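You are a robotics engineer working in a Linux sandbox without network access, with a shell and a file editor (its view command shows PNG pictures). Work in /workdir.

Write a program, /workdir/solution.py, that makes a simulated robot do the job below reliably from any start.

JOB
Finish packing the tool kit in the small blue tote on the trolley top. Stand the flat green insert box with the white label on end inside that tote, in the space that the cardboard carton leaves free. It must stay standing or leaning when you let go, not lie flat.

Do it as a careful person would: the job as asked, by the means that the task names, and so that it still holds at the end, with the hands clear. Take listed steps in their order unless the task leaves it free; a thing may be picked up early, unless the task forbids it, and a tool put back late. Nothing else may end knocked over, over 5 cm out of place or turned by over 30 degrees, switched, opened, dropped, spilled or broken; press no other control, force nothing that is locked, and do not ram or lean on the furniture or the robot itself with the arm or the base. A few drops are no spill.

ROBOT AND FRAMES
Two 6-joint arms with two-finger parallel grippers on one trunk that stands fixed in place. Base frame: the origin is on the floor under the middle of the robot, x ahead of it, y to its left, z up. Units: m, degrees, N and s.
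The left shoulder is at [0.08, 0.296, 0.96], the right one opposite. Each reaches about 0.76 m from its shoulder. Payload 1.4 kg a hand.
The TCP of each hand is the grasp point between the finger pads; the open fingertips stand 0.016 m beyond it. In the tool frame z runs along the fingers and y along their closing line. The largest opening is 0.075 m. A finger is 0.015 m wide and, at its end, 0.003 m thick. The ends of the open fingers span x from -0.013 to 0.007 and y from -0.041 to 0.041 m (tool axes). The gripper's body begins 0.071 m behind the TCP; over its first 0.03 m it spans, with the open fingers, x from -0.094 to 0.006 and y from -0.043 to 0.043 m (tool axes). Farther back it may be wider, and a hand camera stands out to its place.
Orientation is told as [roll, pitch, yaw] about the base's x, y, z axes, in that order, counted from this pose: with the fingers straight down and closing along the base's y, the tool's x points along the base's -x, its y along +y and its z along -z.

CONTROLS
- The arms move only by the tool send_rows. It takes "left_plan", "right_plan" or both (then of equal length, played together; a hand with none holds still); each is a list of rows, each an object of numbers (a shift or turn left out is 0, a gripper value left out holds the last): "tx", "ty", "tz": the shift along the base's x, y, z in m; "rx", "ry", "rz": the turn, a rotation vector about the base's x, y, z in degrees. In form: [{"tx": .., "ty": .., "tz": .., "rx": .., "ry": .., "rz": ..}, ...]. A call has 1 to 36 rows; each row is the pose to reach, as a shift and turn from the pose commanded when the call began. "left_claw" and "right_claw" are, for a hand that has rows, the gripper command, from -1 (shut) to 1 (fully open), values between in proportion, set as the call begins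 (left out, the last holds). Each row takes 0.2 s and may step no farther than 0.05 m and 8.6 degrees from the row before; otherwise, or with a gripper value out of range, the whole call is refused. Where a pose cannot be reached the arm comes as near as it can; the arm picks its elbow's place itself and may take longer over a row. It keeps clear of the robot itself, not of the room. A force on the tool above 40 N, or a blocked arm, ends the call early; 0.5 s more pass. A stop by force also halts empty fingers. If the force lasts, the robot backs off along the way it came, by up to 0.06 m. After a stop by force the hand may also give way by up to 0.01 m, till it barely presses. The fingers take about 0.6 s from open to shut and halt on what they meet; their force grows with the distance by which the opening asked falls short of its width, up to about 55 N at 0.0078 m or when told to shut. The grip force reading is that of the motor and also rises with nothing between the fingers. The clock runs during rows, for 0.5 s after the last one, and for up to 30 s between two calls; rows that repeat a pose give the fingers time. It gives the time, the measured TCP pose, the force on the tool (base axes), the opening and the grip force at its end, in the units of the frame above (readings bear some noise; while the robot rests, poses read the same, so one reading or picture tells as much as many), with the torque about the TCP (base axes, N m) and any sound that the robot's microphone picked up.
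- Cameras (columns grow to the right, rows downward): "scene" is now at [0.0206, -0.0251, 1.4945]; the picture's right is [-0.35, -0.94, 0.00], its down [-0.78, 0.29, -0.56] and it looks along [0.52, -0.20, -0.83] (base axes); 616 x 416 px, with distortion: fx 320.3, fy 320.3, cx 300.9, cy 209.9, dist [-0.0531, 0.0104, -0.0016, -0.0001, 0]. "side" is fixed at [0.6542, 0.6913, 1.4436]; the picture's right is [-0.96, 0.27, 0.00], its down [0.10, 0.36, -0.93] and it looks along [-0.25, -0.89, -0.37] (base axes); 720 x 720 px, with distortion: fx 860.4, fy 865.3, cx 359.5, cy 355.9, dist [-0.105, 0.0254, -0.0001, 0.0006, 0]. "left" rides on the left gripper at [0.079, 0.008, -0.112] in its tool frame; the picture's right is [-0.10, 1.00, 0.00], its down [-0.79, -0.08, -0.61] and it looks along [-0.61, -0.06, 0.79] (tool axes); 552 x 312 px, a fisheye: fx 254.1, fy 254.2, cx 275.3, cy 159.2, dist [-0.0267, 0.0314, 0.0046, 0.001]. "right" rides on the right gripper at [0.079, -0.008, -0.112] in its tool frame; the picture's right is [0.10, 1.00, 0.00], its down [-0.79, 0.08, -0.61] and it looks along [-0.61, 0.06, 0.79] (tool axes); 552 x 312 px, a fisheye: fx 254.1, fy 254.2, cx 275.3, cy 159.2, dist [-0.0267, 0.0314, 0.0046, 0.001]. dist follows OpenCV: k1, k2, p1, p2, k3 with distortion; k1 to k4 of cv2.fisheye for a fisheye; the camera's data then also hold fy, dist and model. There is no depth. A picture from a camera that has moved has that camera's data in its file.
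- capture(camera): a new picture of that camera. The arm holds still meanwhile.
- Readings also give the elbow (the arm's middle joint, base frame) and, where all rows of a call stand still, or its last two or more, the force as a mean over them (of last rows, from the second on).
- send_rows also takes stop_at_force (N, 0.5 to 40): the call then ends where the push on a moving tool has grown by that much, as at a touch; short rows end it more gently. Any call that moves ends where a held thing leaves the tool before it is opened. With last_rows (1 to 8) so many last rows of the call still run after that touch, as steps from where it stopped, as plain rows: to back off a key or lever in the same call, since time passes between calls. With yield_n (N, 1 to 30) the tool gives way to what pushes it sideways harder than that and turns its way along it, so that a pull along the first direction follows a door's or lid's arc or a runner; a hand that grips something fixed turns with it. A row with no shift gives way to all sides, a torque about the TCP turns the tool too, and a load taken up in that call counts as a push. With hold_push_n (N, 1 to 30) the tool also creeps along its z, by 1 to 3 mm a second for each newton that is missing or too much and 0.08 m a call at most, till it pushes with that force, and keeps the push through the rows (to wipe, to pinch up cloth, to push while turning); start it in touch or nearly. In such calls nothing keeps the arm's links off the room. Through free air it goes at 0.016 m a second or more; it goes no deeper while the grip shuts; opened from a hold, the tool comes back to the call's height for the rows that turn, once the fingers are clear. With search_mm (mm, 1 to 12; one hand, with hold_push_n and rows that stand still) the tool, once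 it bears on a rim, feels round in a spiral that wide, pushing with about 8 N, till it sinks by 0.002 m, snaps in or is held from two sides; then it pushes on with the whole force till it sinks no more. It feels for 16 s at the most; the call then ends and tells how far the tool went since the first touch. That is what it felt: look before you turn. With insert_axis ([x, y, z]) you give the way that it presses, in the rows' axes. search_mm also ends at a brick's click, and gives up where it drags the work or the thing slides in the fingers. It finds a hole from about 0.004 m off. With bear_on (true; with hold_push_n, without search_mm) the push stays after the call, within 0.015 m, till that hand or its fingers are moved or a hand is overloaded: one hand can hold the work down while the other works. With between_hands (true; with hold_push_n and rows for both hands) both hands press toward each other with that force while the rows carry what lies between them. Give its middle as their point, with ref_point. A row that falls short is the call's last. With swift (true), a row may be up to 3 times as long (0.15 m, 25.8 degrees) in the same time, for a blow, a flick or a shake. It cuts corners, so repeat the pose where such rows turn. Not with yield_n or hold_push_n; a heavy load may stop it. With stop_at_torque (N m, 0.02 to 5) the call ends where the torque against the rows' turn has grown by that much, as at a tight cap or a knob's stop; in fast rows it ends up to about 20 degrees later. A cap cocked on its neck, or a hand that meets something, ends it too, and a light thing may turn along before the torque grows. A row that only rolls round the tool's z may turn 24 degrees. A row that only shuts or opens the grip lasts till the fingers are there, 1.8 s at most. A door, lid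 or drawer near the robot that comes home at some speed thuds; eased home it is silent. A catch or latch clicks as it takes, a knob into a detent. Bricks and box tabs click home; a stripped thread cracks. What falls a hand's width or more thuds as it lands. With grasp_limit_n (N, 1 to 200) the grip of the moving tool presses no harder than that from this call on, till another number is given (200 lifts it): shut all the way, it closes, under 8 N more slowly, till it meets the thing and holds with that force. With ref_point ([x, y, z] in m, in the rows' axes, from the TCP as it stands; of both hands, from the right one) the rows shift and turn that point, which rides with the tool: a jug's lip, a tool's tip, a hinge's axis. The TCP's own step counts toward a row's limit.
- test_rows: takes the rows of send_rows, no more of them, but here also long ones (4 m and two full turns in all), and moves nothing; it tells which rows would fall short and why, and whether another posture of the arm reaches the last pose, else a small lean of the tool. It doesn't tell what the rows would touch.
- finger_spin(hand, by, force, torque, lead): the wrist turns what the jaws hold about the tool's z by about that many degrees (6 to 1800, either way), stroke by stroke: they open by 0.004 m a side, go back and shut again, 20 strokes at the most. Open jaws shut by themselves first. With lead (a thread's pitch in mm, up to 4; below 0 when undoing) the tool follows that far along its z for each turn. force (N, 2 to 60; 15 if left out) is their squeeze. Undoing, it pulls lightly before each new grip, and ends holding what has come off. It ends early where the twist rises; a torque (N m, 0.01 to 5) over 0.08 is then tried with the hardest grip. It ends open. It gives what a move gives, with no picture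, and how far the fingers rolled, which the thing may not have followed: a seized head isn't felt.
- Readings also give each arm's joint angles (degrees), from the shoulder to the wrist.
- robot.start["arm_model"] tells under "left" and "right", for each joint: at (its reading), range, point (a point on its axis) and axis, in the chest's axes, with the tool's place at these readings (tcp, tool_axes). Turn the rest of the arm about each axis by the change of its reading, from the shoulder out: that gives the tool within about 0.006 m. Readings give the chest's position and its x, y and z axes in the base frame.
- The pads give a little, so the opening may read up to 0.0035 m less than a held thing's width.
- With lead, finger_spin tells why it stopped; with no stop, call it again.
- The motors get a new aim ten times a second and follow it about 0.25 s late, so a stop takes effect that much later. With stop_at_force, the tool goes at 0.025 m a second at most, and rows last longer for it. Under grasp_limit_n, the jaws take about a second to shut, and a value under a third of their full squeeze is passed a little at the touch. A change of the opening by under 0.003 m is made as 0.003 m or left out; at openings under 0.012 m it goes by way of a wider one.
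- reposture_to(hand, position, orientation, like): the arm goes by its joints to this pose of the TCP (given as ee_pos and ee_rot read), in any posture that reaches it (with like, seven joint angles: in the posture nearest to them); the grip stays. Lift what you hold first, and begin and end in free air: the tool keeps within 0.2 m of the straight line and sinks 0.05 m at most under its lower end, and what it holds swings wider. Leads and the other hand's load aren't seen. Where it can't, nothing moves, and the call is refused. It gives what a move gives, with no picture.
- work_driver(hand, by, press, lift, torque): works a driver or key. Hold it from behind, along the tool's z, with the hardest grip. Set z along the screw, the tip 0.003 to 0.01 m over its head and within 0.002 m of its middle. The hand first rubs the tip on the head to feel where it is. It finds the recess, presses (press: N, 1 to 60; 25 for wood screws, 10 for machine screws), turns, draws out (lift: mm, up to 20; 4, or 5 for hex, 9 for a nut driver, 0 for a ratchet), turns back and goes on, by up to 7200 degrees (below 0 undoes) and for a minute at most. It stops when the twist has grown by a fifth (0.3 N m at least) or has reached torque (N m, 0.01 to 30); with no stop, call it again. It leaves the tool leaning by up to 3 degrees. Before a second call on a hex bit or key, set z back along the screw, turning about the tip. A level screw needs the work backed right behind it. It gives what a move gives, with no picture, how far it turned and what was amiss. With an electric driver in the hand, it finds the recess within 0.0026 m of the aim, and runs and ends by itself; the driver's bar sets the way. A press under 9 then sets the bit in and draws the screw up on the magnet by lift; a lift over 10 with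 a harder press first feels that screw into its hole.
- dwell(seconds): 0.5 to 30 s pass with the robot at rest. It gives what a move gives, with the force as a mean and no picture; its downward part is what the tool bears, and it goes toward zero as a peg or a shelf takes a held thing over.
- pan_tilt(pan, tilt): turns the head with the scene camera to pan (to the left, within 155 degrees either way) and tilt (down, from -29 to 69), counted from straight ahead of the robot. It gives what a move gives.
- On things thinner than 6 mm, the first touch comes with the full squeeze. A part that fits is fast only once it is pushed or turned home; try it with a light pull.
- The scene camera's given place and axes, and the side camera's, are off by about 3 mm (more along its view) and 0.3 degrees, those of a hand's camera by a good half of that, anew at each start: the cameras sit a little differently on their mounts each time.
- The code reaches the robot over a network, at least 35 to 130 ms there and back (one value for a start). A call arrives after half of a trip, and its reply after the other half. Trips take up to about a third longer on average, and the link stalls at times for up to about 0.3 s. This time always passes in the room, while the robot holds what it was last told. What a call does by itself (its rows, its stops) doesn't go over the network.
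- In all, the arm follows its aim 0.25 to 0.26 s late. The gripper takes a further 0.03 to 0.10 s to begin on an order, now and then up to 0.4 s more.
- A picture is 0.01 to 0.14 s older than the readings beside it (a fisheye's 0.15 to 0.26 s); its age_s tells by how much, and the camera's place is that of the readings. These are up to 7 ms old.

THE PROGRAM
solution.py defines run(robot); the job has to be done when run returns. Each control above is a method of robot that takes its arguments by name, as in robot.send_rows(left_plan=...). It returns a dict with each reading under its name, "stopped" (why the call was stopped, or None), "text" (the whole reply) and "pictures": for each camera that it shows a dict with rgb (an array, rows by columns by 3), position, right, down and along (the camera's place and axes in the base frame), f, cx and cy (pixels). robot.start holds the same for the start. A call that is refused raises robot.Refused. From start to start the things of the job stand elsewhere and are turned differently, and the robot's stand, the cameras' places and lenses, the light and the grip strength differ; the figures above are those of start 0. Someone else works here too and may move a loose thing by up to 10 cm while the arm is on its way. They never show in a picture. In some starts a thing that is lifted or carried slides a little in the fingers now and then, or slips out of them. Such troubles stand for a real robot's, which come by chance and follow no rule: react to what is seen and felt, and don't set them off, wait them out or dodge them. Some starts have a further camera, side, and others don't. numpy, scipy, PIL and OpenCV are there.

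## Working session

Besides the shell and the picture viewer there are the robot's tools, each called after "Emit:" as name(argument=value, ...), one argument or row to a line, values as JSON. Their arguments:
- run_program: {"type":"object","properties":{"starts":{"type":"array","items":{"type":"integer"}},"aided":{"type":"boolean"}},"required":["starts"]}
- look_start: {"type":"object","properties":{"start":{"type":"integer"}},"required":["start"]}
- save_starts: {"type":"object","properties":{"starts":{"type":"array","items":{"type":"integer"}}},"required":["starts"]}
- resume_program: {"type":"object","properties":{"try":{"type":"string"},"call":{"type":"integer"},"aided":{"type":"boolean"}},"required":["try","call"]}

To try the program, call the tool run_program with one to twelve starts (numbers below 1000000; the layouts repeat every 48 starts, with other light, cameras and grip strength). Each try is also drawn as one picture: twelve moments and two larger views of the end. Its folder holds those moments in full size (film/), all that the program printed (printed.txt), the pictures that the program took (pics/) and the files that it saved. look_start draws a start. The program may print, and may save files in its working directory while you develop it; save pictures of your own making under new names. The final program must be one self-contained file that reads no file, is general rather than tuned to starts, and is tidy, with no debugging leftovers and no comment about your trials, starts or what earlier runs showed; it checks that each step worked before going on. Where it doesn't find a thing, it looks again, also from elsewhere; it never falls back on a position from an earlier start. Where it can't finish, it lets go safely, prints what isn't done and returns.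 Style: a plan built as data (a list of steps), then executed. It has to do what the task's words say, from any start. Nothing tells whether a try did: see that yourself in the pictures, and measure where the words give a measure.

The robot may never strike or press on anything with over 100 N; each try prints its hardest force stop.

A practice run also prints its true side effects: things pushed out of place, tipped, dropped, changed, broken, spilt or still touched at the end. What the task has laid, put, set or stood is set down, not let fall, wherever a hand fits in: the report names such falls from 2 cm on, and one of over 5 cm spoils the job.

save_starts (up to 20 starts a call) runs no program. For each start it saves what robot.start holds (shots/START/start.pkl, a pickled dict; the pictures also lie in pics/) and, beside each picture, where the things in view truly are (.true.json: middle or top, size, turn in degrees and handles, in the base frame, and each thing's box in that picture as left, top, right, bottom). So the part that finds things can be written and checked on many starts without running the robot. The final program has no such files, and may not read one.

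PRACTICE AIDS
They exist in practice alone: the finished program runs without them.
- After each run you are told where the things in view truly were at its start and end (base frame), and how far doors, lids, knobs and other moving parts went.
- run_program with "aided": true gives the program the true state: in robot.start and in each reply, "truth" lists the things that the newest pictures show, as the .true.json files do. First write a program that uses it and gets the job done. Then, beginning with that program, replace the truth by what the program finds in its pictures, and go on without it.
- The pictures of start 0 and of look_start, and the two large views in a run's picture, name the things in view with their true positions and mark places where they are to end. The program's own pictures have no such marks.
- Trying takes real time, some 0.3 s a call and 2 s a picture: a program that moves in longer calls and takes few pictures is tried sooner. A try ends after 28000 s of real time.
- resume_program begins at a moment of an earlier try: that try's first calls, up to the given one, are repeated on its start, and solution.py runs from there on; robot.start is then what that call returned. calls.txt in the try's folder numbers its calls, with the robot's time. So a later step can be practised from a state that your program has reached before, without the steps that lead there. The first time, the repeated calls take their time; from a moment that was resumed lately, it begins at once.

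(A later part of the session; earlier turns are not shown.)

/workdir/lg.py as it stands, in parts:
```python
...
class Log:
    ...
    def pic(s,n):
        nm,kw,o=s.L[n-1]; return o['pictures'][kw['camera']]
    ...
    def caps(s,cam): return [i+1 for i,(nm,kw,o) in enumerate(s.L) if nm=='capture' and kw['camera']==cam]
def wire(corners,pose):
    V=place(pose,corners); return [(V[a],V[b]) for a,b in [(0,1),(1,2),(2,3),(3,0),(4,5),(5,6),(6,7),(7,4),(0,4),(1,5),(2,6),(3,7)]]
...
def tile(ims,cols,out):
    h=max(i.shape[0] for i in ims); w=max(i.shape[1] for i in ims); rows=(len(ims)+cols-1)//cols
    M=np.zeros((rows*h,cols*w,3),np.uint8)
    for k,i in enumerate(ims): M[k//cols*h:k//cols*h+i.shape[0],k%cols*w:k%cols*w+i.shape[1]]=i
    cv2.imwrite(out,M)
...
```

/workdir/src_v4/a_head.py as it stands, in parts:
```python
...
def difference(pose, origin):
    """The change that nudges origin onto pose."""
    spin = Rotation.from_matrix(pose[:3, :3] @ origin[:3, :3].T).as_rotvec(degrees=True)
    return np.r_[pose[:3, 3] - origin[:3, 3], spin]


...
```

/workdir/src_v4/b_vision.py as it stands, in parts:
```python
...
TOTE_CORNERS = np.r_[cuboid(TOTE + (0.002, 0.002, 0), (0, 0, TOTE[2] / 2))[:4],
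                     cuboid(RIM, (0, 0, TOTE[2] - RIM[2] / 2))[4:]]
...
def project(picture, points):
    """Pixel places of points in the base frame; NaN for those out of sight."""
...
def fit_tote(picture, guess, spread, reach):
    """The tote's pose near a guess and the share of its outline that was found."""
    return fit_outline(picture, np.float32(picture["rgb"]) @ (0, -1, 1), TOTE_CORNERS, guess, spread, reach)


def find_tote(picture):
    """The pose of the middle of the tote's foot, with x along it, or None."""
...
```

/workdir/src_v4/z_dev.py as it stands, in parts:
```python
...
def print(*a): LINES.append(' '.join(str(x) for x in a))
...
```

```bash
cd /workdir && for r in 23 215; do echo == $r; grep "MOVE\|Trouble\|sight\|miss\|scene\]\|pressed\|drag the" runs/027_start$r/notes.txt | cut -c1-190 | head -52; done
```

```text
== 23
      [4 scene] ('box', [0.693, -0.316, 0.906], 60.0, 0, [0.9, 0.913]) ('tote', [0.6, -0.031], -90.0)
   4 MOVE hook True [ 0.6965 -0.3168] 60.281 [ 0.0592 -0.0059  0.0147] [ 0.3851 -0.7472 -0.5417] [ 0.647  -0.3663]
   6 sight 0.844 [ 0.0592  0.0477 -0.0215  3.4206 -1.289   2.6432]
Trouble: could not find it with the hand's camera: the box is not where it was
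   12 MOVE hook True [ 0.6966 -0.317 ] 60.25 [ 0.0592 -0.0059  0.0147] [ 0.3851 -0.7472 -0.5417] [ 0.6471 -0.3665]
   14 sight 0.843 [ 0.0188  0.0161  0.0095 -5.9597 -3.934  -5.4924]
   16 miss 0.925 [-0.0058  0.001   0.0183] [ 0.0217  0.0128  0.0091 -4.7394 -5.1552 -6.3091]
   21 pressed [ 0.7587 -0.2585  0.9335] [-4.2, -0.5, 2.1]
22 drag the box nearer: t 35.6 [0.7164, -0.2903, 0.934] [-59.7, -33.3, 64.2] F [6.2, 3.0, 2.3] w 0.0133 0.0 q [  6.9  48.9  71.8  -4.9 103.5 -46.3]
      [26 scene] ('box', [0.668, -0.358, 0.906], 64.0, 0, [0.9, 0.913]) ('tote', [0.6, -0.031], -90.0)
   26 MOVE hook True [ 0.6715 -0.3585] 63.96 [-0.0019 -0.0326  0.015 ] [ 0.2876 -0.7071 -0.646 ] [ 0.5791 -0.3203]
   28 sight 0.875 [ 0.0054 -0.0061  0.0141  0.7179  2.7701 -1.6987]
   34 miss 0.282 [-0.0085  0.0057  0.0208] [ 0.0093  0.0051  0.0173  0.9521  3.9924 -3.5524]
Trouble: could not close in on it: the box is not where it was
   40 MOVE hook True [ 0.6715 -0.3584] 63.736 [-0.0017 -0.0326  0.015 ] [ 0.2876 -0.7071 -0.646 ] [ 0.5791 -0.3201]
   42 sight 0.875 [ 0.005  -0.0068  0.0121  0.8448  2.9671 -1.3807]
   44 miss 0.434 [-0.0026  0.0055  0.0156] [ 0.0057  0.0017  0.0143  0.9116  3.7489 -3.5201]
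Trouble: could not close in on it: the box is not where it was
   50 MOVE drag True [ 0.6715 -0.3584] 64.027 [-0.0029  0.0109  0.0268] [ 0.183  -0.683  -0.7071] [ 0.5791 -0.3202]
   52 sight 1.0 [ 0.0047 -0.0004  0.0151  0.2192 -2.0336  0.2092]
   55 miss 0.975 [0.0007 0.003  0.0207] [ 0.0033 -0.0016  0.0148  0.2342 -2.2226  0.2732]
   57 pressed [ 0.6688 -0.3574  0.9427] [7.1, -0.8, 2.0]
58 drag the box nearer: t 98.2 [0.5778, -0.3204, 0.9292] [1.5, -47.9, -11.8] F [5.6, -1.6, 1.4] w 0.0136 0.0 q [-0.7 24.7 96.8 11.  96.8  7.5]
      [62 scene] ('box', [0.672, -0.358, 0.906], 64.0, 0, [0.9, 0.913]) ('tote', [0.6, -0.031], -90.0)
   62 MOVE drag True [ 0.6749 -0.3588] 65.11 [-0.0029  0.0109  0.0268] [ 0.183  -0.683  -0.7071] [ 0.5826 -0.3205]
   64 sight 0.938 [ 0.0066 -0.0008  0.0148  1.1276 -2.9031  1.7507]
   69 miss 0.972 [0.0027 0.0038 0.0163] [ 0.004  -0.0038  0.0162  0.6587 -3.1255  1.4293]
   75 pressed [ 0.6681 -0.3621  0.9442] [7.1, -0.7, 1.6]
76 drag the box nearer: t 123.7 [0.5749, -0.3263, 0.9366] [0.8, -47.9, -9.1] F [7.5, -0.7, 0.5] w 0.0136 0.0 q [-1.9 23.5 96.7 12.  94.6  4.8]
      [80 scene] ('box', [0.661, -0.356, 0.906], 60.0, 0, [0.9, 0.913]) ('tote', [0.6, -0.031], -90.0)
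   80 MOVE hook True [ 0.6653 -0.3566] 62.674 [ 0.001  -0.034   0.0145] [ 0.1664 -0.6209 -0.766 ] [ 0.5729 -0.3184]
   82 sight 1.0 [ 0.0017 -0.0112  0.0074 -0.8279 -1.2703 -2.326 ]
   87 miss 0.984 [ 0.0079 -0.0037  0.0217] [-0.0037 -0.0091  0.0095 -0.7549 -1.1375 -2.076 ]
   92 pressed [ 0.6924 -0.3809  0.9343] [4.4, -1.0, 2.2]
93 drag the box nearer: t 147.8 [0.6057, -0.3445, 0.9334] [42.9, 0.3, -104.8] F [8.1, -2.1, 2.3] w 0.0133 0.1 q [-7.9 27.3 96.1 13.8 94.5 95.3]
      [97 scene] ('box', [0.577, -0.318, 0.906], 60.0, 0, [0.9, 0.913]) ('tote', [0.6, -0.031], -90.0)
   97 MOVE carry True [ 0.5802 -0.3193] 60.132 [0.0079 0.0018 0.0113] [ 0.633  -0.1116 -0.766 ] [ 0.47  -0.245]
   99 sight 1.0 [ 0.005   0.0051  0.0066  0.2577 -4.4134  0.8065]
   103 miss 0.953 [-0.0061 -0.0028  0.0197] [ 0.004   0.007   0.01    0.8212 -4.9976  1.1753]
   109 miss 0.945 [0.0012 0.0012 0.0005] [ 0.0028  0.0059  0.0092  0.4782 -5.3362  0.9591]
      [119 scene] ('box', [0.466, -0.254, 0.906], 78.0, 0, [0.9, 0.913]) ('tote', [0.6, -0.031], -90.0)
   119 MOVE stand True [ 0.4698 -0.2541] -101.63 [ 0.0346 -0.      0.0121] [-0.225   0.     -0.9744] False
   121 sight 1.0 [-0.0008 -0.0001  0.0029  1.4799 -2.53    0.376 ]
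   124 miss 0.983 [-0.0112  0.0027  0.0189] [-0.0031 -0.002   0.004   1.3545 -2.8387  0.4837]
   130 miss 0.988 [0.0001 0.0021 0.0015] [-0.0051 -0.0013  0.0035  0.9832 -2.5807  0.7063]
   144 foot miss [ 0.0027  0.0018  0.      0.3605 -0.4273 -0.1401]
      [151 scene] ('box', [0.645, 0.01, 0.953], -179.0, 72, [0.905, 1.0]) ('tote', [0.6, -0.031], -90.0)
== 215
      [4 scene] ('box', [0.693, -0.316, 0.906], 60.0, 0, [0.9, 0.913]) ('tote', [0.6, -0.031], -90.0)
   4 MOVE hook True [ 0.7008 -0.3156] 60.789 [ 0.0592 -0.0065  0.0147] [ 0.3851 -0.7472 -0.5417] [ 0.6513 -0.3651]
   6 sight 0.812 [ 0.052   0.0459 -0.0229  3.7849 -0.7591  2.2885]
Trouble: could not find it with the hand's camera: the box is not where it was
   12 MOVE hook True [ 0.701  -0.3157] 60.864 [ 0.0592 -0.0066  0.0147] [ 0.3851 -0.7472 -0.5417] [ 0.6515 -0.3652]
   14 sight 0.797 [ 0.0536  0.0434 -0.0222  3.6266 -1.8285  2.2898]
Trouble: could not find it with the hand's camera: the box is not where it was
   20 MOVE hook True [ 0.7008 -0.3156] 60.889 [ 0.0661 -0.0078  0.0138] [ 0.309  -0.7791 -0.5455] [ 0.6513 -0.3651]
   22 sight 0.845 [ 0.005   0.0094  0.0105 -5.201  -3.413  -1.3306]
   25 miss 0.981 [-0.0046 -0.0057  0.0217] [ 0.0023  0.0076  0.0072 -5.3157 -3.9157 -1.8689]
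Trouble: could not drag the box nearer: the hand does not get to its place
   37 MOVE hook True [ 0.7007 -0.3156] 60.997 [ 0.0661 -0.0079  0.0138] [ 0.309  -0.7791 -0.5455] [ 0.6512 -0.3651]
   39 sight 0.845 [ 0.0037  0.0091  0.009  -5.1703 -3.1147 -1.6013]
   41 miss 0.98 [-0.0064 -0.0029  0.0197] [ 0.0025  0.0077  0.0073 -5.3637 -3.827  -2.3569]
   46 pressed [ 0.7459 -0.2547  0.9311] [-0.9, -0.2, 2.1]
47 drag the box nearer: t 72.6 [0.7059, -0.2822, 0.9326] [-63.4, -7.9, 78.4] F [6.8, 2.9, 2.9] w 0.014 0.0 q [  9.   47.1  78.5  -8.2 104.9 -73.6]
      [51 scene] ('box', [0.678, -0.376, 0.906], 75.0, 0, [0.9, 0.913]) ('tote', [0.6, -0.031], -90.0)
   51 MOVE drag True [ 0.6867 -0.3741] 75.248 [0.0017 0.0121 0.029 ] [-0.1045 -0.7562 -0.646 ] [ 0.5943 -0.3358]
   53 sight 1.0 [ 0.0062 -0.0085  0.0136 -0.4374  2.3315 -1.0318]
   56 miss 0.972 [0.0082 0.0025 0.0252] [ 0.0033 -0.0116  0.0123 -0.2105  2.8861 -0.9349]
   60 pressed [ 0.6859 -0.382   0.946 ] [10.3, -0.1, 4.7]
61 drag the box nearer: t 95.5 [0.5888, -0.3485, 0.9325] [28.9, -39.2, -65.7] F [6.7, -1.8, 0.1] w 0.0143 0.0 q [ -3.8  26.5  93.6  14.4 105.1  45. ]
      [65 scene] ('box', [0.677, -0.374, 0.906], 71.0, 0, [0.9, 0.913]) ('tote', [0.6, -0.031], -90.0)
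   65 MOVE drag True [ 0.6838 -0.3717] 73.729 [0.0017 0.0121 0.029 ] [-0.1045 -0.7562 -0.646 ] [ 0.5914 -0.3334]
   67 sight 0.953 [ 0.0075 -0.0086  0.0128 -0.0006  2.3852 -3.5995]
   70 miss 0.977 [0.0099 0.0061 0.0245] [ 0.0064 -0.0135  0.0112 -0.0546  2.683  -4.3692]
   73 pressed [ 0.6911 -0.3814  0.9455] [1.8, 0.6, 2.4]
74 drag the box nearer: t 116.8 [0.5986, -0.3477, 0.9316] [30.3, -40.2, -72.2] F [7.8, -1.1, 1.4] w 0.0143 0.1 q [ -2.2  28.6  91.3  14.8 110.5  50. ]
      [78 scene] ('box', [0.683, -0.375, 0.906], 73.0, 0, [0.9, 0.913]) ('tote', [0.6, -0.031], -90.0)
   78 MOVE hook True [ 0.6891 -0.3725] 71.102 [-0.0635 -0.0101  0.015 ] [-0.0948 -0.7575 -0.646 ] [ 0.6891 -0.2725]
   80 sight 0.984 [ 0.0152 -0.001   0.009   1.6195  0.0372  6.4808]
   84 miss 0.971 [-0.0042  0.0122  0.0186] [ 0.0214 -0.0023  0.0092  1.3895 -1.204   7.1918]
   89 pressed [ 0.7087 -0.4397  0.9352] [-13.3, 2.7, 0.8]
90 drag the box nearer: t 142.8 [0.7136, -0.3402, 0.9325] [-31.2, -43.4, 24.9] F [12.0, -0.9, 5.4] w 0.0141 0.0 q [  1.1  60.3  38.4  31.  103.7 -17.6]
      [94 scene] ('box', [0.662, -0.372, 0.906], 90.0, 0, [0.9, 0.913]) ('tote', [0.6, -0.031], -90.0)
   94 MOVE drag True [ 0.6702 -0.3691] 90.167 [0.0029 0.0109 0.0268] [-0.183  -0.683  -0.7071] [ 0.5702 -0.3691]
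   96 sight 0.922 [ 0.0065 -0.0036  0.0142 -1.2466  2.9434  0.7852]
   101 miss 0.97 [0.0017 0.0077 0.0191] [ 0.0062 -0.0043  0.0144 -1.0623  3.3191  0.9132]
   107 pressed [ 0.6726 -0.3709  0.943 ] [7.7, -0.6, 6.5]
108 drag the box nearer: t 169.0 [0.5797, -0.3732, 0.9415] [-2.3, -44.6, -12.8] F [5.7, 0.3, 1.6] w 0.0144 0.2 q [-6.2 27.5 87.8 20.5 97.   4.8]
      [112 scene] ('box', [0.579, -0.375, 0.906], 91.0, 0, [0.9, 0.913]) ('tote', [0.6, -0.031], -90.0)
   112 MOVE carry True [ 0.5859 -0.3732] 91.282 [0.0092 0.0047 0.0146] [-0.5766 -0.2951 -0.7618] [ 0.47 -0.37]
   114 sight 0.984 [ 0.0028 -0.0101  0.0008 -0.4415 -1.1991 -0.3171]
   116 miss 0.95 [ 0.012  -0.0027  0.0184] [-0.0003 -0.0132  0.0029 -0.2418 -1.7182 -0.3507]
   122 miss 0.935 [-0.0078 -0.0008 -0.0005] [-0.0013 -0.0079  0.0045 -0.0481 -2.0942  0.1497]
   126 miss 0.9 [-0.0026 -0.0022 -0.0005] [-0.0026 -0.0061  0.0054  0.6635 -1.9242  0.7005]
      [137 scene] ('box', [0.471, -0.372, 0.906], 98.0, 0, [0.9, 0.913]) ('tote', [0.6, -0.031], -90.0)
   137 MOVE stand True [ 0.4777 -0.3698] 98.25 [0.0346 0.     0.0121] [-0.225   0.     -0.9744] False
   139 sight 1.0 [-0.0025  0.0044 -0.0033  1.3454 -1.884   0.4053]
   142 miss 0.969 [-0.0068 -0.0031  0.0189] [-0.0039  0.0031 -0.0021  1.8421 -1.7698  0.2135]
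   146 miss 0.972 [-0.0005 -0.0003  0.0018] [-0.0049  0.0038 -0.0026  1.6972 -1.6094  0.2815]
   162 foot miss [ 0.0038  0.0005 -0.0026  0.0133 -0.2197 -0.1841]
```

```bash
cd /workdir && tail -32 runs/027_start215/notes.txt | cut -c1-220; echo; tail -26 runs/027_start200/notes.txt | cut -c1-220
```

```text
148 lift it: t 224.4 [0.4658, -0.3305, 0.9327] [-1.3, 10.8, 98.1] F [-3.2, -1.1, -3.1] w 0.0396 15.4 q [  6.2  27.4  83.8  67.1 100.8 -92.1]
      [149 right] ('box', [0.47, -0.37, 0.92], 98.0, 1, [0.913, 0.927]) ('tote', [0.6, -0.031], -90.0)
   149 held 0.971 [ 0.0005 -0.     -0.0004  0.4076  1.1808 -0.36  ] [ 0.0342 -0.0003  0.0141] 0.959
149 check the grip: t 224.4 [0.4658, -0.3305, 0.9327] [-1.3, 10.8, 98.1] F [-3.2, -1.1, -3.1] w 0.0396 15.4 q [  6.2  27.4  83.8  67.1 100.8 -92.1]
   149 stand 270.0 0.009 [ 0.03  -0.033] 73.0
150 tip it upright over the tote: t 231.2 [0.612, 0.0004, 1.1098] [-3.4, -73.6, 3.0] F [-3.7, -3.5, -1.0] w 0.0396 15.8 q [ 36.8  40.6  48.4  21.3 125.5  11.1]
      [151 right] ('box', [0.625, -0.008, 1.057], 23.0, 83, [1.007, 1.106]) ('tote', [0.6, -0.031], -90.0)
   151 held 0.981 [ 0.0008 -0.0001  0.0002  0.4703  1.2568  0.1903] [ 0.0347 -0.0003  0.015 ] 0.957
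151 check the grip again: t 231.2 [0.612, 0.0004, 1.1098] [-3.4, -73.6, 3.0] F [-3.7, -3.5, -1.0] w 0.0396 15.8 q [ 36.8  40.6  48.4  21.3 125.5  11.1]
   152 check tote 0.554 [ 0.0001  0.0015 -0.      0.0003  0.0002  0.0862]
152 check the tote: t 231.2 [0.612, 0.0004, 1.1098] [-3.4, -73.6, 3.0] F [-3.7, -3.5, -1.0] w 0.0396 15.8 q [ 36.8  40.6  48.4  21.3 125.5  11.1]
   152 stand 270.0 0.006 [ 0.045 -0.036] 73.0
      [154 right] ('box', [0.638, 0.008, 1.02], 7.0, 82, [0.971, 1.069]) ('tote', [0.6, -0.031], -90.0)
   154 held 0.994 [ 0.0001  0.0001 -0.0002  0.2187  0.2869  0.04  ] [ 0.0347 -0.0005  0.0149] 0.957
   154 tote 0.859 [ 0.0011  0.008   0.0152  1.7996 -3.0026  1.6782]
154 dip its foot into the tote: t 233.3 [0.6266, 0.0152, 1.0738] [3.1, -72.3, -3.4] F [-8.8, -7.2, -4.3] w 0.0396 15.7 q [ 36.8  46.1  46.1  19.6 124.9  13.8]
   154 stand 270.0 0.006 [ 0.045 -0.036] 73.0
      [158 right] ('box', [0.625, 0.017, 0.997], 1.0, 78, [0.948, 1.045]) ('tote', [0.6, -0.031], -90.0)
   158 held 0.951 [-0.0001 -0.0001 -0.0001  0.0014  0.0012  0.0009] [ 0.0346 -0.0003  0.0149] 0.651
   158 tote 0.867 [ 0.0109 -0.006   0.0016  0.2377  0.2335  1.1248]
158 lower it further: t 236.8 [0.6181, 0.0224, 1.052] [5.8, -68.0, -2.7] F [1.2, 1.5, -2.1] w 0.0396 15.8 q [ 36.6  45.5  48.8  21.3 120.4  15.9]
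   158 stand 270.0 0.006 [ 0.045 -0.036] 73.0
   162 foot miss [ 0.0038  0.0005 -0.0026  0.0133 -0.2197 -0.1841]
   162 down [ 0.0452 -0.0397  0.0022] 73.226
      [163 right] ('box', [0.657, 0.013, 0.953], 0.0, 75, [0.905, 1.001]) ('tote', [0.608, -0.028], -93.0)
163 set its foot on the floor: t 242.6 [0.6535, 0.0175, 1.0077] [6.1, -65.7, -2.2] F [8.0, 5.9, 3.7] w 0.0396 15.7 q [ 33.5  55.4  39.3  22.5 116.3  15.5]
164 let it lean on the wall: t 244.2 [0.6534, 0.0174, 1.0074] [6.0, -65.7, -2.1] F [1.8, 2.2, 1.4] w 0.0536 0.0 q [ 33.5  55.4  39.4  22.4 116.3  15.5]
165 draw the fingers back: t 245.8 [0.6222, 0.0146, 1.0115] [4.1, -64.6, 0.0] F [8.7, 5.7, 1.8] w 0.0536 0.0 q [ 35.1  46.1  54.1  18.6 117.4  16.1]
166 rise out of the tote: t 248.5 [0.6139, 0.0014, 1.1062] [-1.0, -74.1, 0.6] F [-5.7, -5.4, -5.3] w 0.0536 0.1 q [ 36.7  40.5  49.9  19.3 125.6  11.5]
167 move the arm out of the view: t 253.3 [0.2758, -0.3261, 1.1987] [-0.2, -49.3, -6.5] F [1.7, 1.7, 3.8] w 0.0536 0.2 q [ -7.  -26.7  80.6  76.9  89.8  -0.4]
169 find the box and a move for it: t 253.3 [0.2758, -0.3261, 1.1987] [-0.2, -49.3, -6.5] F [1.7, 1.7, 3.8] w 0.0536 0.2 q [ -7.  -26.7  80.6  76.9  89.8  -0.4]
The job is done: the insert box stands on end in the tote.

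51 lift it: t 77.3 [0.4046, -0.2831, 0.9326] [-3.5, 18.7, -105.6] F [2.5, -1.1, -1.5] w 0.0396 15.8 q [-13.2  17.  101.2  64.7  71.2  91.4]
      [52 right] ('box', [0.413, -0.251, 0.925], 74.0, 1, [0.918, 0.932]) ('tote', [0.55, -0.081], -90.0)
   52 held 0.985 [ 0.0006  0.0001 -0.0006 -0.315   0.0889  1.2282] [0.0367 0.0007 0.0116] 0.985
52 check the grip: t 77.3 [0.4046, -0.2831, 0.9326] [-3.5, 18.7, -105.6] F [2.5, -1.1, -1.5] w 0.0396 15.8 q [-13.2  17.  101.2  64.7  71.2  91.4]
   52 stand 270.0 0.008 [ 0.045 -0.036] 74.5
53 tip it upright over the tote: t 84.3 [0.5543, -0.0357, 1.1138] [-2.5, -60.6, 3.6] F [2.4, 0.8, 1.1] w 0.0396 16.1 q [ 35.4  31.8  50.7  41.9 119.7  17.4]
      [54 right] ('box', [0.553, -0.028, 1.085], 168.0, 84, [1.036, 1.134]) ('tote', [0.55, -0.081], -90.0)
   54 held 0.973 [-0.0016  0.0003  0.001   0.625   0.0602  0.21  ] [0.0355 0.0002 0.0132] 0.985
54 check the grip again: t 84.3 [0.5543, -0.0357, 1.1138] [-2.5, -60.6, 3.6] F [2.4, 0.8, 1.1] w 0.0396 16.1 q [ 35.4  31.8  50.7  41.9 119.7  17.4]
   55 check tote 0.689 [-0.0002  0.0008  0.     -0.0002 -0.0006  0.0827]
55 check the tote: t 84.3 [0.5543, -0.0357, 1.1138] [-2.5, -60.6, 3.6] F [2.4, 0.8, 1.1] w 0.0396 16.1 q [ 35.4  31.8  50.7  41.9 119.7  17.4]
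   55 stand 270.0 0.009 [ 0.04  -0.036] 74.5
      [58 right] ('box', [0.575, -0.028, 1.038], 170.0, 83, [0.989, 1.087]) ('tote', [0.55, -0.081], -90.0)
   58 held 0.999 [ 0.0004 -0.0008 -0.0006 -0.0652  0.3621 -0.1446] [0.0356 0.0009 0.0127] 0.984
   58 tote 0.831 [-0.0052 -0.016  -0.0058 -2.3259  2.8584 -1.4554]
58 dip its foot into the tote: t 87.5 [0.5778, -0.0373, 1.0669] [-2.5, -60.0, 3.0] F [-2.8, -2.9, -1.5] w 0.0396 16.0 q [ 33.6  34.   57.9  32.8 118.6  16.9]
   58 stand 270.0 0.009 [ 0.04  -0.036] 74.5
   STOP 59 stopped in row 4 (right hand): the held thing left the tool; the commanded pose is now the measured one
Trouble: could not lower it further: stopped in row 4 (right hand): the held thing left the tool; the commanded pose is now the measured one
      [60 scene] ('box', [0.591, -0.038, 0.952], 180.0, 66, [0.905, 0.998]) ('tote', [0.55, -0.081], -90.0)
   61  False False
62 open the fingers: t 91.8 [0.5837, -0.0451, 1.0398] [-4.6, -57.2, 3.4] F [-1.1, -0.1, 0.6] w 0.0537 0.1 q [ 32.7  36.5  58.2  33.4 118.7  17.6]
63 rise out of the tote: t 94.3 [0.558, -0.0353, 1.1043] [-3.2, -59.8, 3.9] F [-2.1, -1.0, -2.4] w 0.0537 0.1 q [ 35.2  33.   50.5  41.9 119.7  17.5]
64 move the arm out of the view: t 98.5 [0.2754, -0.3236, 1.1946] [0.3, -49.4, -6.5] F [1.6, 2.7, 1.7] w 0.0537 0.1 q [ -6.4 -27.7  82.5  75.8  89.8   0.1]
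66 find the box and a move for it: t 98.5 [0.2754, -0.3236, 1.1946] [0.3, -49.4, -6.5] F [1.6, 2.7, 1.7] w 0.0537 0.1 q [ -6.4 -27.7  82.5  75.8  89.8   0.1]
The job is done: the insert box stands on end in the tote.
```

```bash
cd /workdir && cat src/b_vision.py
```

```text
# ------------------------------------------------------------------ vision

FACES = [(3, 2, 1, 0), (4, 5, 6, 7), (0, 1, 5, 4), (1, 2, 6, 5), (2, 3, 7, 6), (3, 0, 4, 7)]
LID_CORNERS = cuboid(LID, (0, 0, (BOX[2] - LID[2]) / 2))
BASE_CORNERS = cuboid(BOX - (0, 0, LID[2]), (0, 0, LID[2] / 2))
TOTE_CORNERS = np.r_[cuboid(TOTE + (0.002, 0.002, 0), (0, 0, TOTE[2] / 2))[:4],
                     cuboid(RIM, (0, 0, TOTE[2] - RIM[2] / 2))[4:]]
CELL, FINE_CELL = 0.002, 0.0008
WORK_AREA = (0.15, 1.10, -0.65, 0.55)
PROBES = np.diag([2e-4] * 3 + [0.2] * 3)
ON_THE_TOP = (0.05, 0.05, 0.0002, 0.05, 0.05, 20)

Face = namedtuple("Face", "label_up view")


def project(picture, points):
    """Pixel places of points in the base frame; NaN for those out of sight."""
    axes = np.array([picture["right"], picture["down"], picture["along"]])
    x, y, z = np.moveaxis((points - np.asarray(picture["position"])) @ axes.T, -1, 0)
    k = picture["dist"]
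    radius = np.hypot(x, y) + 1e-9
    angle = np.arctan2(radius, z)
    if picture["model"] == "fisheye":
        scale = angle * np.polyval([k[3], k[2], k[1], k[0], 1], angle ** 2) / radius
        u, v = x * scale, y * scale
    else:
        a, b = x / np.maximum(z, 1e-3), y / np.maximum(z, 1e-3)
        r2 = a * a + b * b
        scale = np.polyval([k[4], k[1], k[0], 1], r2)
        u = a * scale + 2 * k[2] * a * b + k[3] * (r2 + 2 * a * a)
        v = b * scale + k[2] * (r2 + 2 * b * b) + 2 * k[3] * a * b
    pixels = np.stack([picture["f"] * u + picture["cx"], picture["fy"] * v + picture["cy"]], -1)
    return np.where((angle < 1.05)[..., None], pixels, np.nan)


def sample(image, pixels):
    """The image's values at an array of pixel places; NaN outside it."""
    at = np.nan_to_num(pixels, nan=-9).astype(np.float32)
    return cv2.remap(np.float32(image), at[..., 0], at[..., 1], cv2.INTER_LINEAR,
                     borderValue=(np.nan,) * 3)


def top_view(picture, height, area=WORK_AREA):
    """The points of a level plane and the colours that the picture shows there."""
    x, y = np.meshgrid(np.arange(*area[:2], CELL), np.arange(*area[2:], CELL), indexing="ij")
    points = np.stack([x, y, np.full_like(x, height)], -1)
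    return points, sample(picture["rgb"], project(picture, points))


def tints(colours):
    """Red and blue against green as log ratios, which a shadow leaves alone."""
    logs = np.log(np.float32(colours) + 8)
    return logs[..., 0] - logs[..., 1], logs[..., 2] - logs[..., 1]


def is_blue(colours):
    red, blue = tints(colours)
    return (blue > 0.35) & (red < -0.2)


def is_mat(colours):
    red, blue = tints(colours)
    return (red < -0.25) & (blue < 0.1) & (colours[..., 1] > 25)


def is_card(colours):
    red, blue = tints(colours)
    return (red > 0.05) & (blue < -0.2) & (colours[..., 0] > 50)


def paleness(colours, mat_red):
    """1 on the label and the clear lid, 0 on the mat, the tote and the hand."""
    red, blue = tints(colours)
    neutral = np.clip((red + 0.42) / 0.2, 0, 1) * (red < 0.25) * (np.abs(blue) < 0.35)
    bright = np.clip((colours[..., 0] / mat_red - 0.9) / 0.8, 0, 1)
    return np.nan_to_num(neutral * bright)


def greenness(colours):
    """1 on the box's own vivid green, 0 on the duller mat and on all else."""
    red, blue = tints(colours)
    return np.nan_to_num(np.clip((-0.65 - red) / 0.25, 0, 1) * (blue < 0.1))


def extra_green(colours):
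    return colours[..., 1] - np.maximum(colours[..., 0], 0.45 * colours[..., 2])


def likeness(colours, label_up, mat_red=20):
    return paleness(colours, mat_red) if label_up else greenness(colours)


def blobs(mask):
    """The connected patches of a mask, largest first."""
    mask = cv2.morphologyEx(np.uint8(mask), cv2.MORPH_OPEN, np.ones((3, 3), np.uint8))
    _, labels, stats, _ = cv2.connectedComponentsWithStats(mask)
    return [labels == k + 1 for k in np.argsort(-stats[1:, cv2.CC_STAT_AREA])[:4]]


def outline(corners, pose, eye):
    """Points along the edges that bound a body seen from eye, and their directions."""
    at = place(pose, corners)
    edges = set()
    for face in FACES:
        a, b, c = at[list(face[:3])]
        if np.cross(b - a, c - b) @ (eye - a) > 0:
            edges ^= {frozenset(pair) for pair in zip(face, face[1:] + face[:1])}
    points, ways = [], []
    for a, b in (corners[sorted(edge)] for edge in edges or [(4, 5)]):
        length = norm(b - a)
        if length > 0.02:
            points.append(a + np.linspace(0.1, 0.9, 10 + int(length / 0.01))[:, None] * (b - a))
            ways.append(np.tile((b - a) / length, (len(points[-1]), 1)))
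    return np.concatenate(points), np.concatenate(ways)


def improve(change, misses, spread, weigh):
    """One Gauss-Newton step on the change of a pose, held back by its spread."""
    miss = misses(change)
    slope = np.stack([(miss - misses(change + probe)) / probe.sum() for probe in PROBES], 1)
    known = np.isfinite(slope).all(1)
    slope, miss, weight = slope[known], miss[known], weigh(miss)[known]
    stiffness = np.array(spread) ** -2.0
    return change + np.linalg.solve(slope.T * weight @ slope + np.diag(stiffness),
                                    slope.T @ (weight * miss) - change * stiffness)


def fit_outline(picture, image, corners, guess, spread, reach):
    """Fit a body to the edges of an image that is brighter on it than round it.

    spread tells how far each of the six coordinates may stray from the guess,
    and reach how many pixels off the edges may be. Returns the pose and the
    share of the outline that lies on an edge.
    """
    image = cv2.GaussianBlur(np.float32(image), (0, 0), 0.7)
    change = np.zeros(6)
    for span in np.geomspace(reach, 2, 6):
        pose = nudged(guess, change)
        points, ways = outline(corners, pose, np.asarray(picture["position"]))
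        pixels = project(picture, place(pose, points))
        along = project(picture, place(pose, points + 1e-3 * ways)) - pixels
        along /= norm(along, axis=1, keepdims=True)
        out = along[:, ::-1] * (1, -1)
        middle = project(picture, place(pose, corners).mean(0))
        out *= np.sign(np.sum(out * (pixels - middle), 1, keepdims=True))
        steps = np.arange(-span - 0.5, span + 0.6, 0.25)
        rays = pixels[:, None] + steps[:, None] * out[:, None]
        profile = sum(sample(image, rays + k * along[:, None]) for k in (-1, 0, 1)) / 3
        drop = np.nan_to_num(profile[:, :-4] - profile[:, 4:])
        peak = np.argmax(drop * np.exp(-0.5 * (steps[2:-2] / span) ** 2), 1)
        peak = np.clip(peak, 1, drop.shape[1] - 2)
        before, strength, after = (drop[np.arange(len(peak)), peak + k] for k in (-1, 0, 1))
        rest = 0.125 * (before - after) / np.minimum(before + after - 2 * strength, -1e-6)
        seen = strength > 4
        edge = (pixels + (steps[2 + peak] + np.clip(rest, -0.25, 0.25))[:, None] * out)[seen]

        def misses(trial):
            pixels = project(picture, place(nudged(guess, trial), points[seen]))
            return np.sum((edge - pixels) * out[seen], 1)

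        trust = np.minimum(strength[seen] / 12, 1)
        for _ in range(4):
            change = improve(change, misses, spread, lambda miss: trust / (1 + (4 * miss / span) ** 2))
    in_sight = np.isfinite(profile[:, len(steps) // 2]).sum()
    return nudged(guess, change), np.sum(np.abs(misses(change)) < 1) / max(in_sight, 0.3 * len(points))


def find_top(picture):
    """The outline of the trolley's green top, or None."""
    points, colours = top_view(picture, TOP)
    mat = is_mat(colours) & (colours[..., 1] > 0.62 * np.nanmedian(colours[is_mat(colours), 1]))
    found = blobs(cv2.erode(np.uint8(mat), np.ones((5, 5), np.uint8)))
    if not found or found[0].sum() * CELL ** 2 < 0.1:
        return None
    return cv2.convexHull(np.float32(points[found[0], :2]))[:, 0]


def fit_tote(picture, guess, spread, reach):
    """The tote's pose near a guess and the share of its outline that was found."""
    return fit_outline(picture, np.float32(picture["rgb"]) @ (0, -1, 1), TOTE_CORNERS, guess, spread, reach)


def find_tote(picture):
    """The pose of the middle of the tote's foot, with x along it, or None."""
    points, colours = top_view(picture, TOP + TOTE[2])
    for blob in blobs(is_blue(colours)):
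        seen = np.float32(points[blob, :2])
        if not 0.015 < len(seen) * CELL ** 2 < 0.09:
            continue
        hull = cv2.convexHull(seen)[:, 0]
        ways = turn("z", np.arange(0, 360, 7.5))[:, :2, 0]
        eye = np.asarray(picture["position"])
        squeeze = (eye[2] - TOP - TOTE[2]) / (eye[2] - TOP - TOTE_CORNERS[:, 2:])
        best = None
        for yaw in range(0, 180, 3):
            pose = shift(*hull.mean(0), TOP) @ turn("z", yaw)
            for _ in range(3):
                drawn = eye[:2] + (place(pose, TOTE_CORNERS)[:, :2] - eye[:2]) * squeeze
                gaps = (hull @ ways.T).max(0) - (drawn @ ways.T).max(0)
                pose[:2, 3] += 2 * gaps @ ways / len(ways)
            if best is None or np.abs(gaps).mean() < best[0]:
                best = np.abs(gaps).mean(), pose
        pose, share = fit_tote(picture, best[1], ON_THE_TOP, 7)
        if share > 0.6:
            return pose
    return None


def find_carton(picture, tote):
    """The stretch of the tote's length that the carton takes up, or None."""
    x, y = np.meshgrid(*(np.arange(-half, half, CELL) for half in TOTE_INSIDE / 2), indexing="ij")
    inside = np.stack([x, y, np.full_like(x, TOTE_FLOOR - TOP + CARTON_HEIGHT)], -1)
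    found = blobs(is_card(sample(picture["rgb"], project(picture, place(tote, inside)))))
    if not found or found[0].sum() * CELL ** 2 < 0.0004:
        return None
    return x[found[0]].min(), x[found[0]].max()


def find_clutter(picture, top):
    """Poses and half sizes of the dark things on the top."""
    points, colours = top_view(picture, TOP + 0.02)
    red, blue = tints(colours)
    grey = (np.abs(red) < 0.2) & (np.abs(blue) < 0.3)
    dark = grey & (colours[..., 1] < np.median(colours[is_mat(colours), 1]))
    corners = np.int32((top - points[0, 0, :2]) / CELL)[:, ::-1]
    on_top = cv2.erode(cv2.fillConvexPoly(np.zeros(dark.shape, np.uint8), corners, 1), np.ones((15, 15)))
    found = [blob for blob in blobs(dark & on_top) if blob.sum() * CELL ** 2 > 0.004]
    return [(shift(*middle, TOP) @ turn("z", yaw), np.r_[np.divide(size, 2), 0.05])
            for middle, size, yaw in (cv2.minAreaRect(np.float32(points[blob, :2])) for blob in found)]


def match_box(picture, height, area, label_up, least):
    """Level poses at which the picture shows something like the box's upper face, best first."""
    points, colours = top_view(picture, height + BOX[2], area)
    mat = is_mat(colours)
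    like = np.float32(likeness(colours, label_up, max(np.median(colours[mat, 0]), 35) if mat.any() else 35))
    unknown = np.float32(is_blue(colours))
    steps = np.arange(-34, 35) * CELL
    cells = np.stack(np.meshgrid(steps, steps, indexing="ij"), -1)
    yaws, scores = range(0, 180, 6), []
    for yaw in yaws:
        beyond = (np.abs(cells @ turn("z", yaw)[:2, :2]) - LID[:2] / 2).max(-1)
        parts = beyond < -0.002, abs(beyond - 0.008) < 0.004
        core, ring = (np.float32(part / part.sum()) for part in parts)
        in_sight = np.maximum(1 - 0.8 * cv2.filter2D(unknown, -1, core), 0.5)
        scores.append(cv2.filter2D(like, -1, core - ring) / in_sight)
    best = np.max(scores, 0)
    while best.max() > least:
        at = np.unravel_index(np.argmax(best), best.shape)
        yaw = yaws[np.argmax([score[at] for score in scores])]
        yield shift(*points[at][:2], height + BOX[2] / 2) @ turn("z", yaw)
        best[norm(points - points[at], axis=-1) < 0.05] = 0


def fit_box(picture, guess, label_up, spread, reach):
    """The box's pose near a guess and the share of the outline of its upper part that was found."""
    rgb = np.float32(picture["rgb"])
    image, corners = (rgb[..., ::2].min(-1), LID_CORNERS) if label_up else (extra_green(rgb), BASE_CORNERS)
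    return fit_outline(picture, image, corners, guess, spread, reach)


def find_box(picture, room):
    """The pose of the box where it lies flat on the top, and whether its label is up; or None."""
    for label_up, least_outline in ((True, 0.6), (False, 0.4)):
        for guess in match_box(picture, TOP, WORK_AREA, label_up, 0.72):
            ray = np.linspace(guess[:3, 3], picture["position"], 200)
            if room.on_top(ray[0]) > 0 and not room.in_tote(ray[0]) and room.distance(ray).min() > 0.002:
                reach = 0.012 * picture["f"] / norm(ray[-1] - ray[0])
                pose, share = fit_box(picture, guess, label_up, ON_THE_TOP, reach)
                if share > least_outline:
                    return pose, label_up
    return None


def shows_box(picture, poses):
    """Whether the picture shows the upper half of the box's face at one of these poses."""
    x, y = grid(np.linspace(0, 0.042, 12), np.linspace(-0.013, 0.013, 7))
    colours = sample(picture["rgb"], project(picture, place(poses, np.c_[x, y, 0 * x + BOX[2] / 2])))
    return max(likeness(colours, label_up).mean(-1).max() for label_up in (True, False)) > 0.7


def face_view(picture, pose, label_up, margin=(0, 0)):
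    """The upper face of a box at this pose, straightened: its label, or else its green against the rest."""
    rows, columns = np.add((56, 21) if label_up else (70, 33), margin)
    x, y = np.mgrid[-rows:rows + 1, -columns:columns + 1] * FINE_CELL
    colours = sample(picture["rgb"], project(picture, place(pose, np.stack([x, y, 0 * x + BOX[2] / 2], -1))))
    view = np.log(colours[..., 1] + 8) if label_up else extra_green(colours)
    hidden = np.isnan(colours[..., 1]) | (is_blue(colours) & label_up)
    return np.where(cv2.dilate(np.uint8(hidden), np.ones((7, 7))), np.nan, view)


def detail(view, blur):
    """The detail of a view at one scale, free of light and shade."""
    known = np.isfinite(view)
    fine, coarse = (cv2.GaussianBlur(np.nan_to_num(view), (0, 0), width)
                    / (cv2.GaussianBlur(np.float32(known), (0, 0), width) + 1e-6)
                    for width in (blur, 3 * blur))
    rest = np.where(known, fine - coarse, np.nan)
    return rest / np.sqrt(np.nansum(rest ** 2) / (known.sum() + 1) + 1e-6)


def track_face(picture, face, guesses, spread):
    """The box's pose at which an earlier view of its face fits the picture, and how well it fits.

    The search begins round each of the guesses, of which the first is the likeliest.
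    """
    margin, starts = np.array([35, 12]), []
    for guess in guesses:
        wide = face_view(picture, guess, face.label_up, margin)
        image, template = (np.float32(np.nan_to_num(detail(view, 2))) for view in (wide, face.view))
        scores = cv2.matchTemplate(image, template, cv2.TM_CCORR_NORMED)
        offset = np.unravel_index(np.argmax(scores), scores.shape) - margin
        starts.append((scores.max(), guess @ shift(*offset * FINE_CELL)))
    change = difference(max(starts, key=lambda start: start[0])[1], guesses[0])
    for blur in (3, 1.5):

        def misses(trial):
            view = face_view(picture, nudged(guesses[0], trial), face.label_up)
            return (detail(face.view + 0 * view, blur) - detail(view + 0 * face.view, blur)).ravel()

        for _ in range(8):
            change = improve(change, misses, spread, lambda miss: 0.2 / blur ** 2 / (1 + (2 * miss) ** 2))
    miss = misses(change)
    miss = miss[np.isfinite(miss)]
    fit = 1 - np.mean(miss ** 2) / 2 if len(miss) > 0.35 * face.view.size else 0
    return nudged(guesses[0], change), fit


def seen_from(picture, frame):
    """The same picture with its camera told in another frame."""
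    axes = {name: np.asarray(picture[name]) @ frame[:3, :3] for name in ("right", "down", "along")}
    return {**picture, **axes, "position": (picture["position"] - frame[:3, 3]) @ frame[:3, :3]}
```

```bash
cd /workdir && cat > t34.py <<'E'
from lg import *
import re
run=sys.argv[1]; L=Log(run); txt=open(f'runs/{run}/notes.txt').read().splitlines()
ns=[int(l.split()[0]) for l in txt if re.match(r'\s+\d+ tote ',l)][-2:]
sc=[n for n in L.caps('scene') if n<ns[0]][-2]
tote=find_tote(L.pic(sc)); ims=[]
for n in ns+[n for n in L.caps('right') if n>ns[-1]][:1]:
    p=L.pic(n); im=cv2.resize(p['rgb'][...,::-1].copy(),None,fx=1.5,fy=1.5)
    new,fit=fit_tote(p,tote,(0.012,0.012,0.012,5,5,5),45); print(n,fit,difference(new,tote))
    for pose,col in ((tote,(0,255,255)),(new,(0,0,255))):
        for a,b in wire(TOTE_CORNERS,pose)[4:8]:
            px=project(p,np.linspace(a,b,30))*1.5
            for q in px[np.isfinite(px).all(1)]: cv2.circle(im,tuple(np.int32(q)),1,col,-1)
    ims.append(im); tote=new
tile(ims,2,'v_t34.png')
E
python t34.py 027_start215
```

```text
154 0.859375 [ 0.0011  0.008   0.0152  1.7996 -3.0026  1.6782]
158 0.8666666666666667 [ 0.0109 -0.006   0.0016  0.2377  0.2335  1.1248]
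163 0.0 [0. 0. 0. 0. 0. 0.]
```

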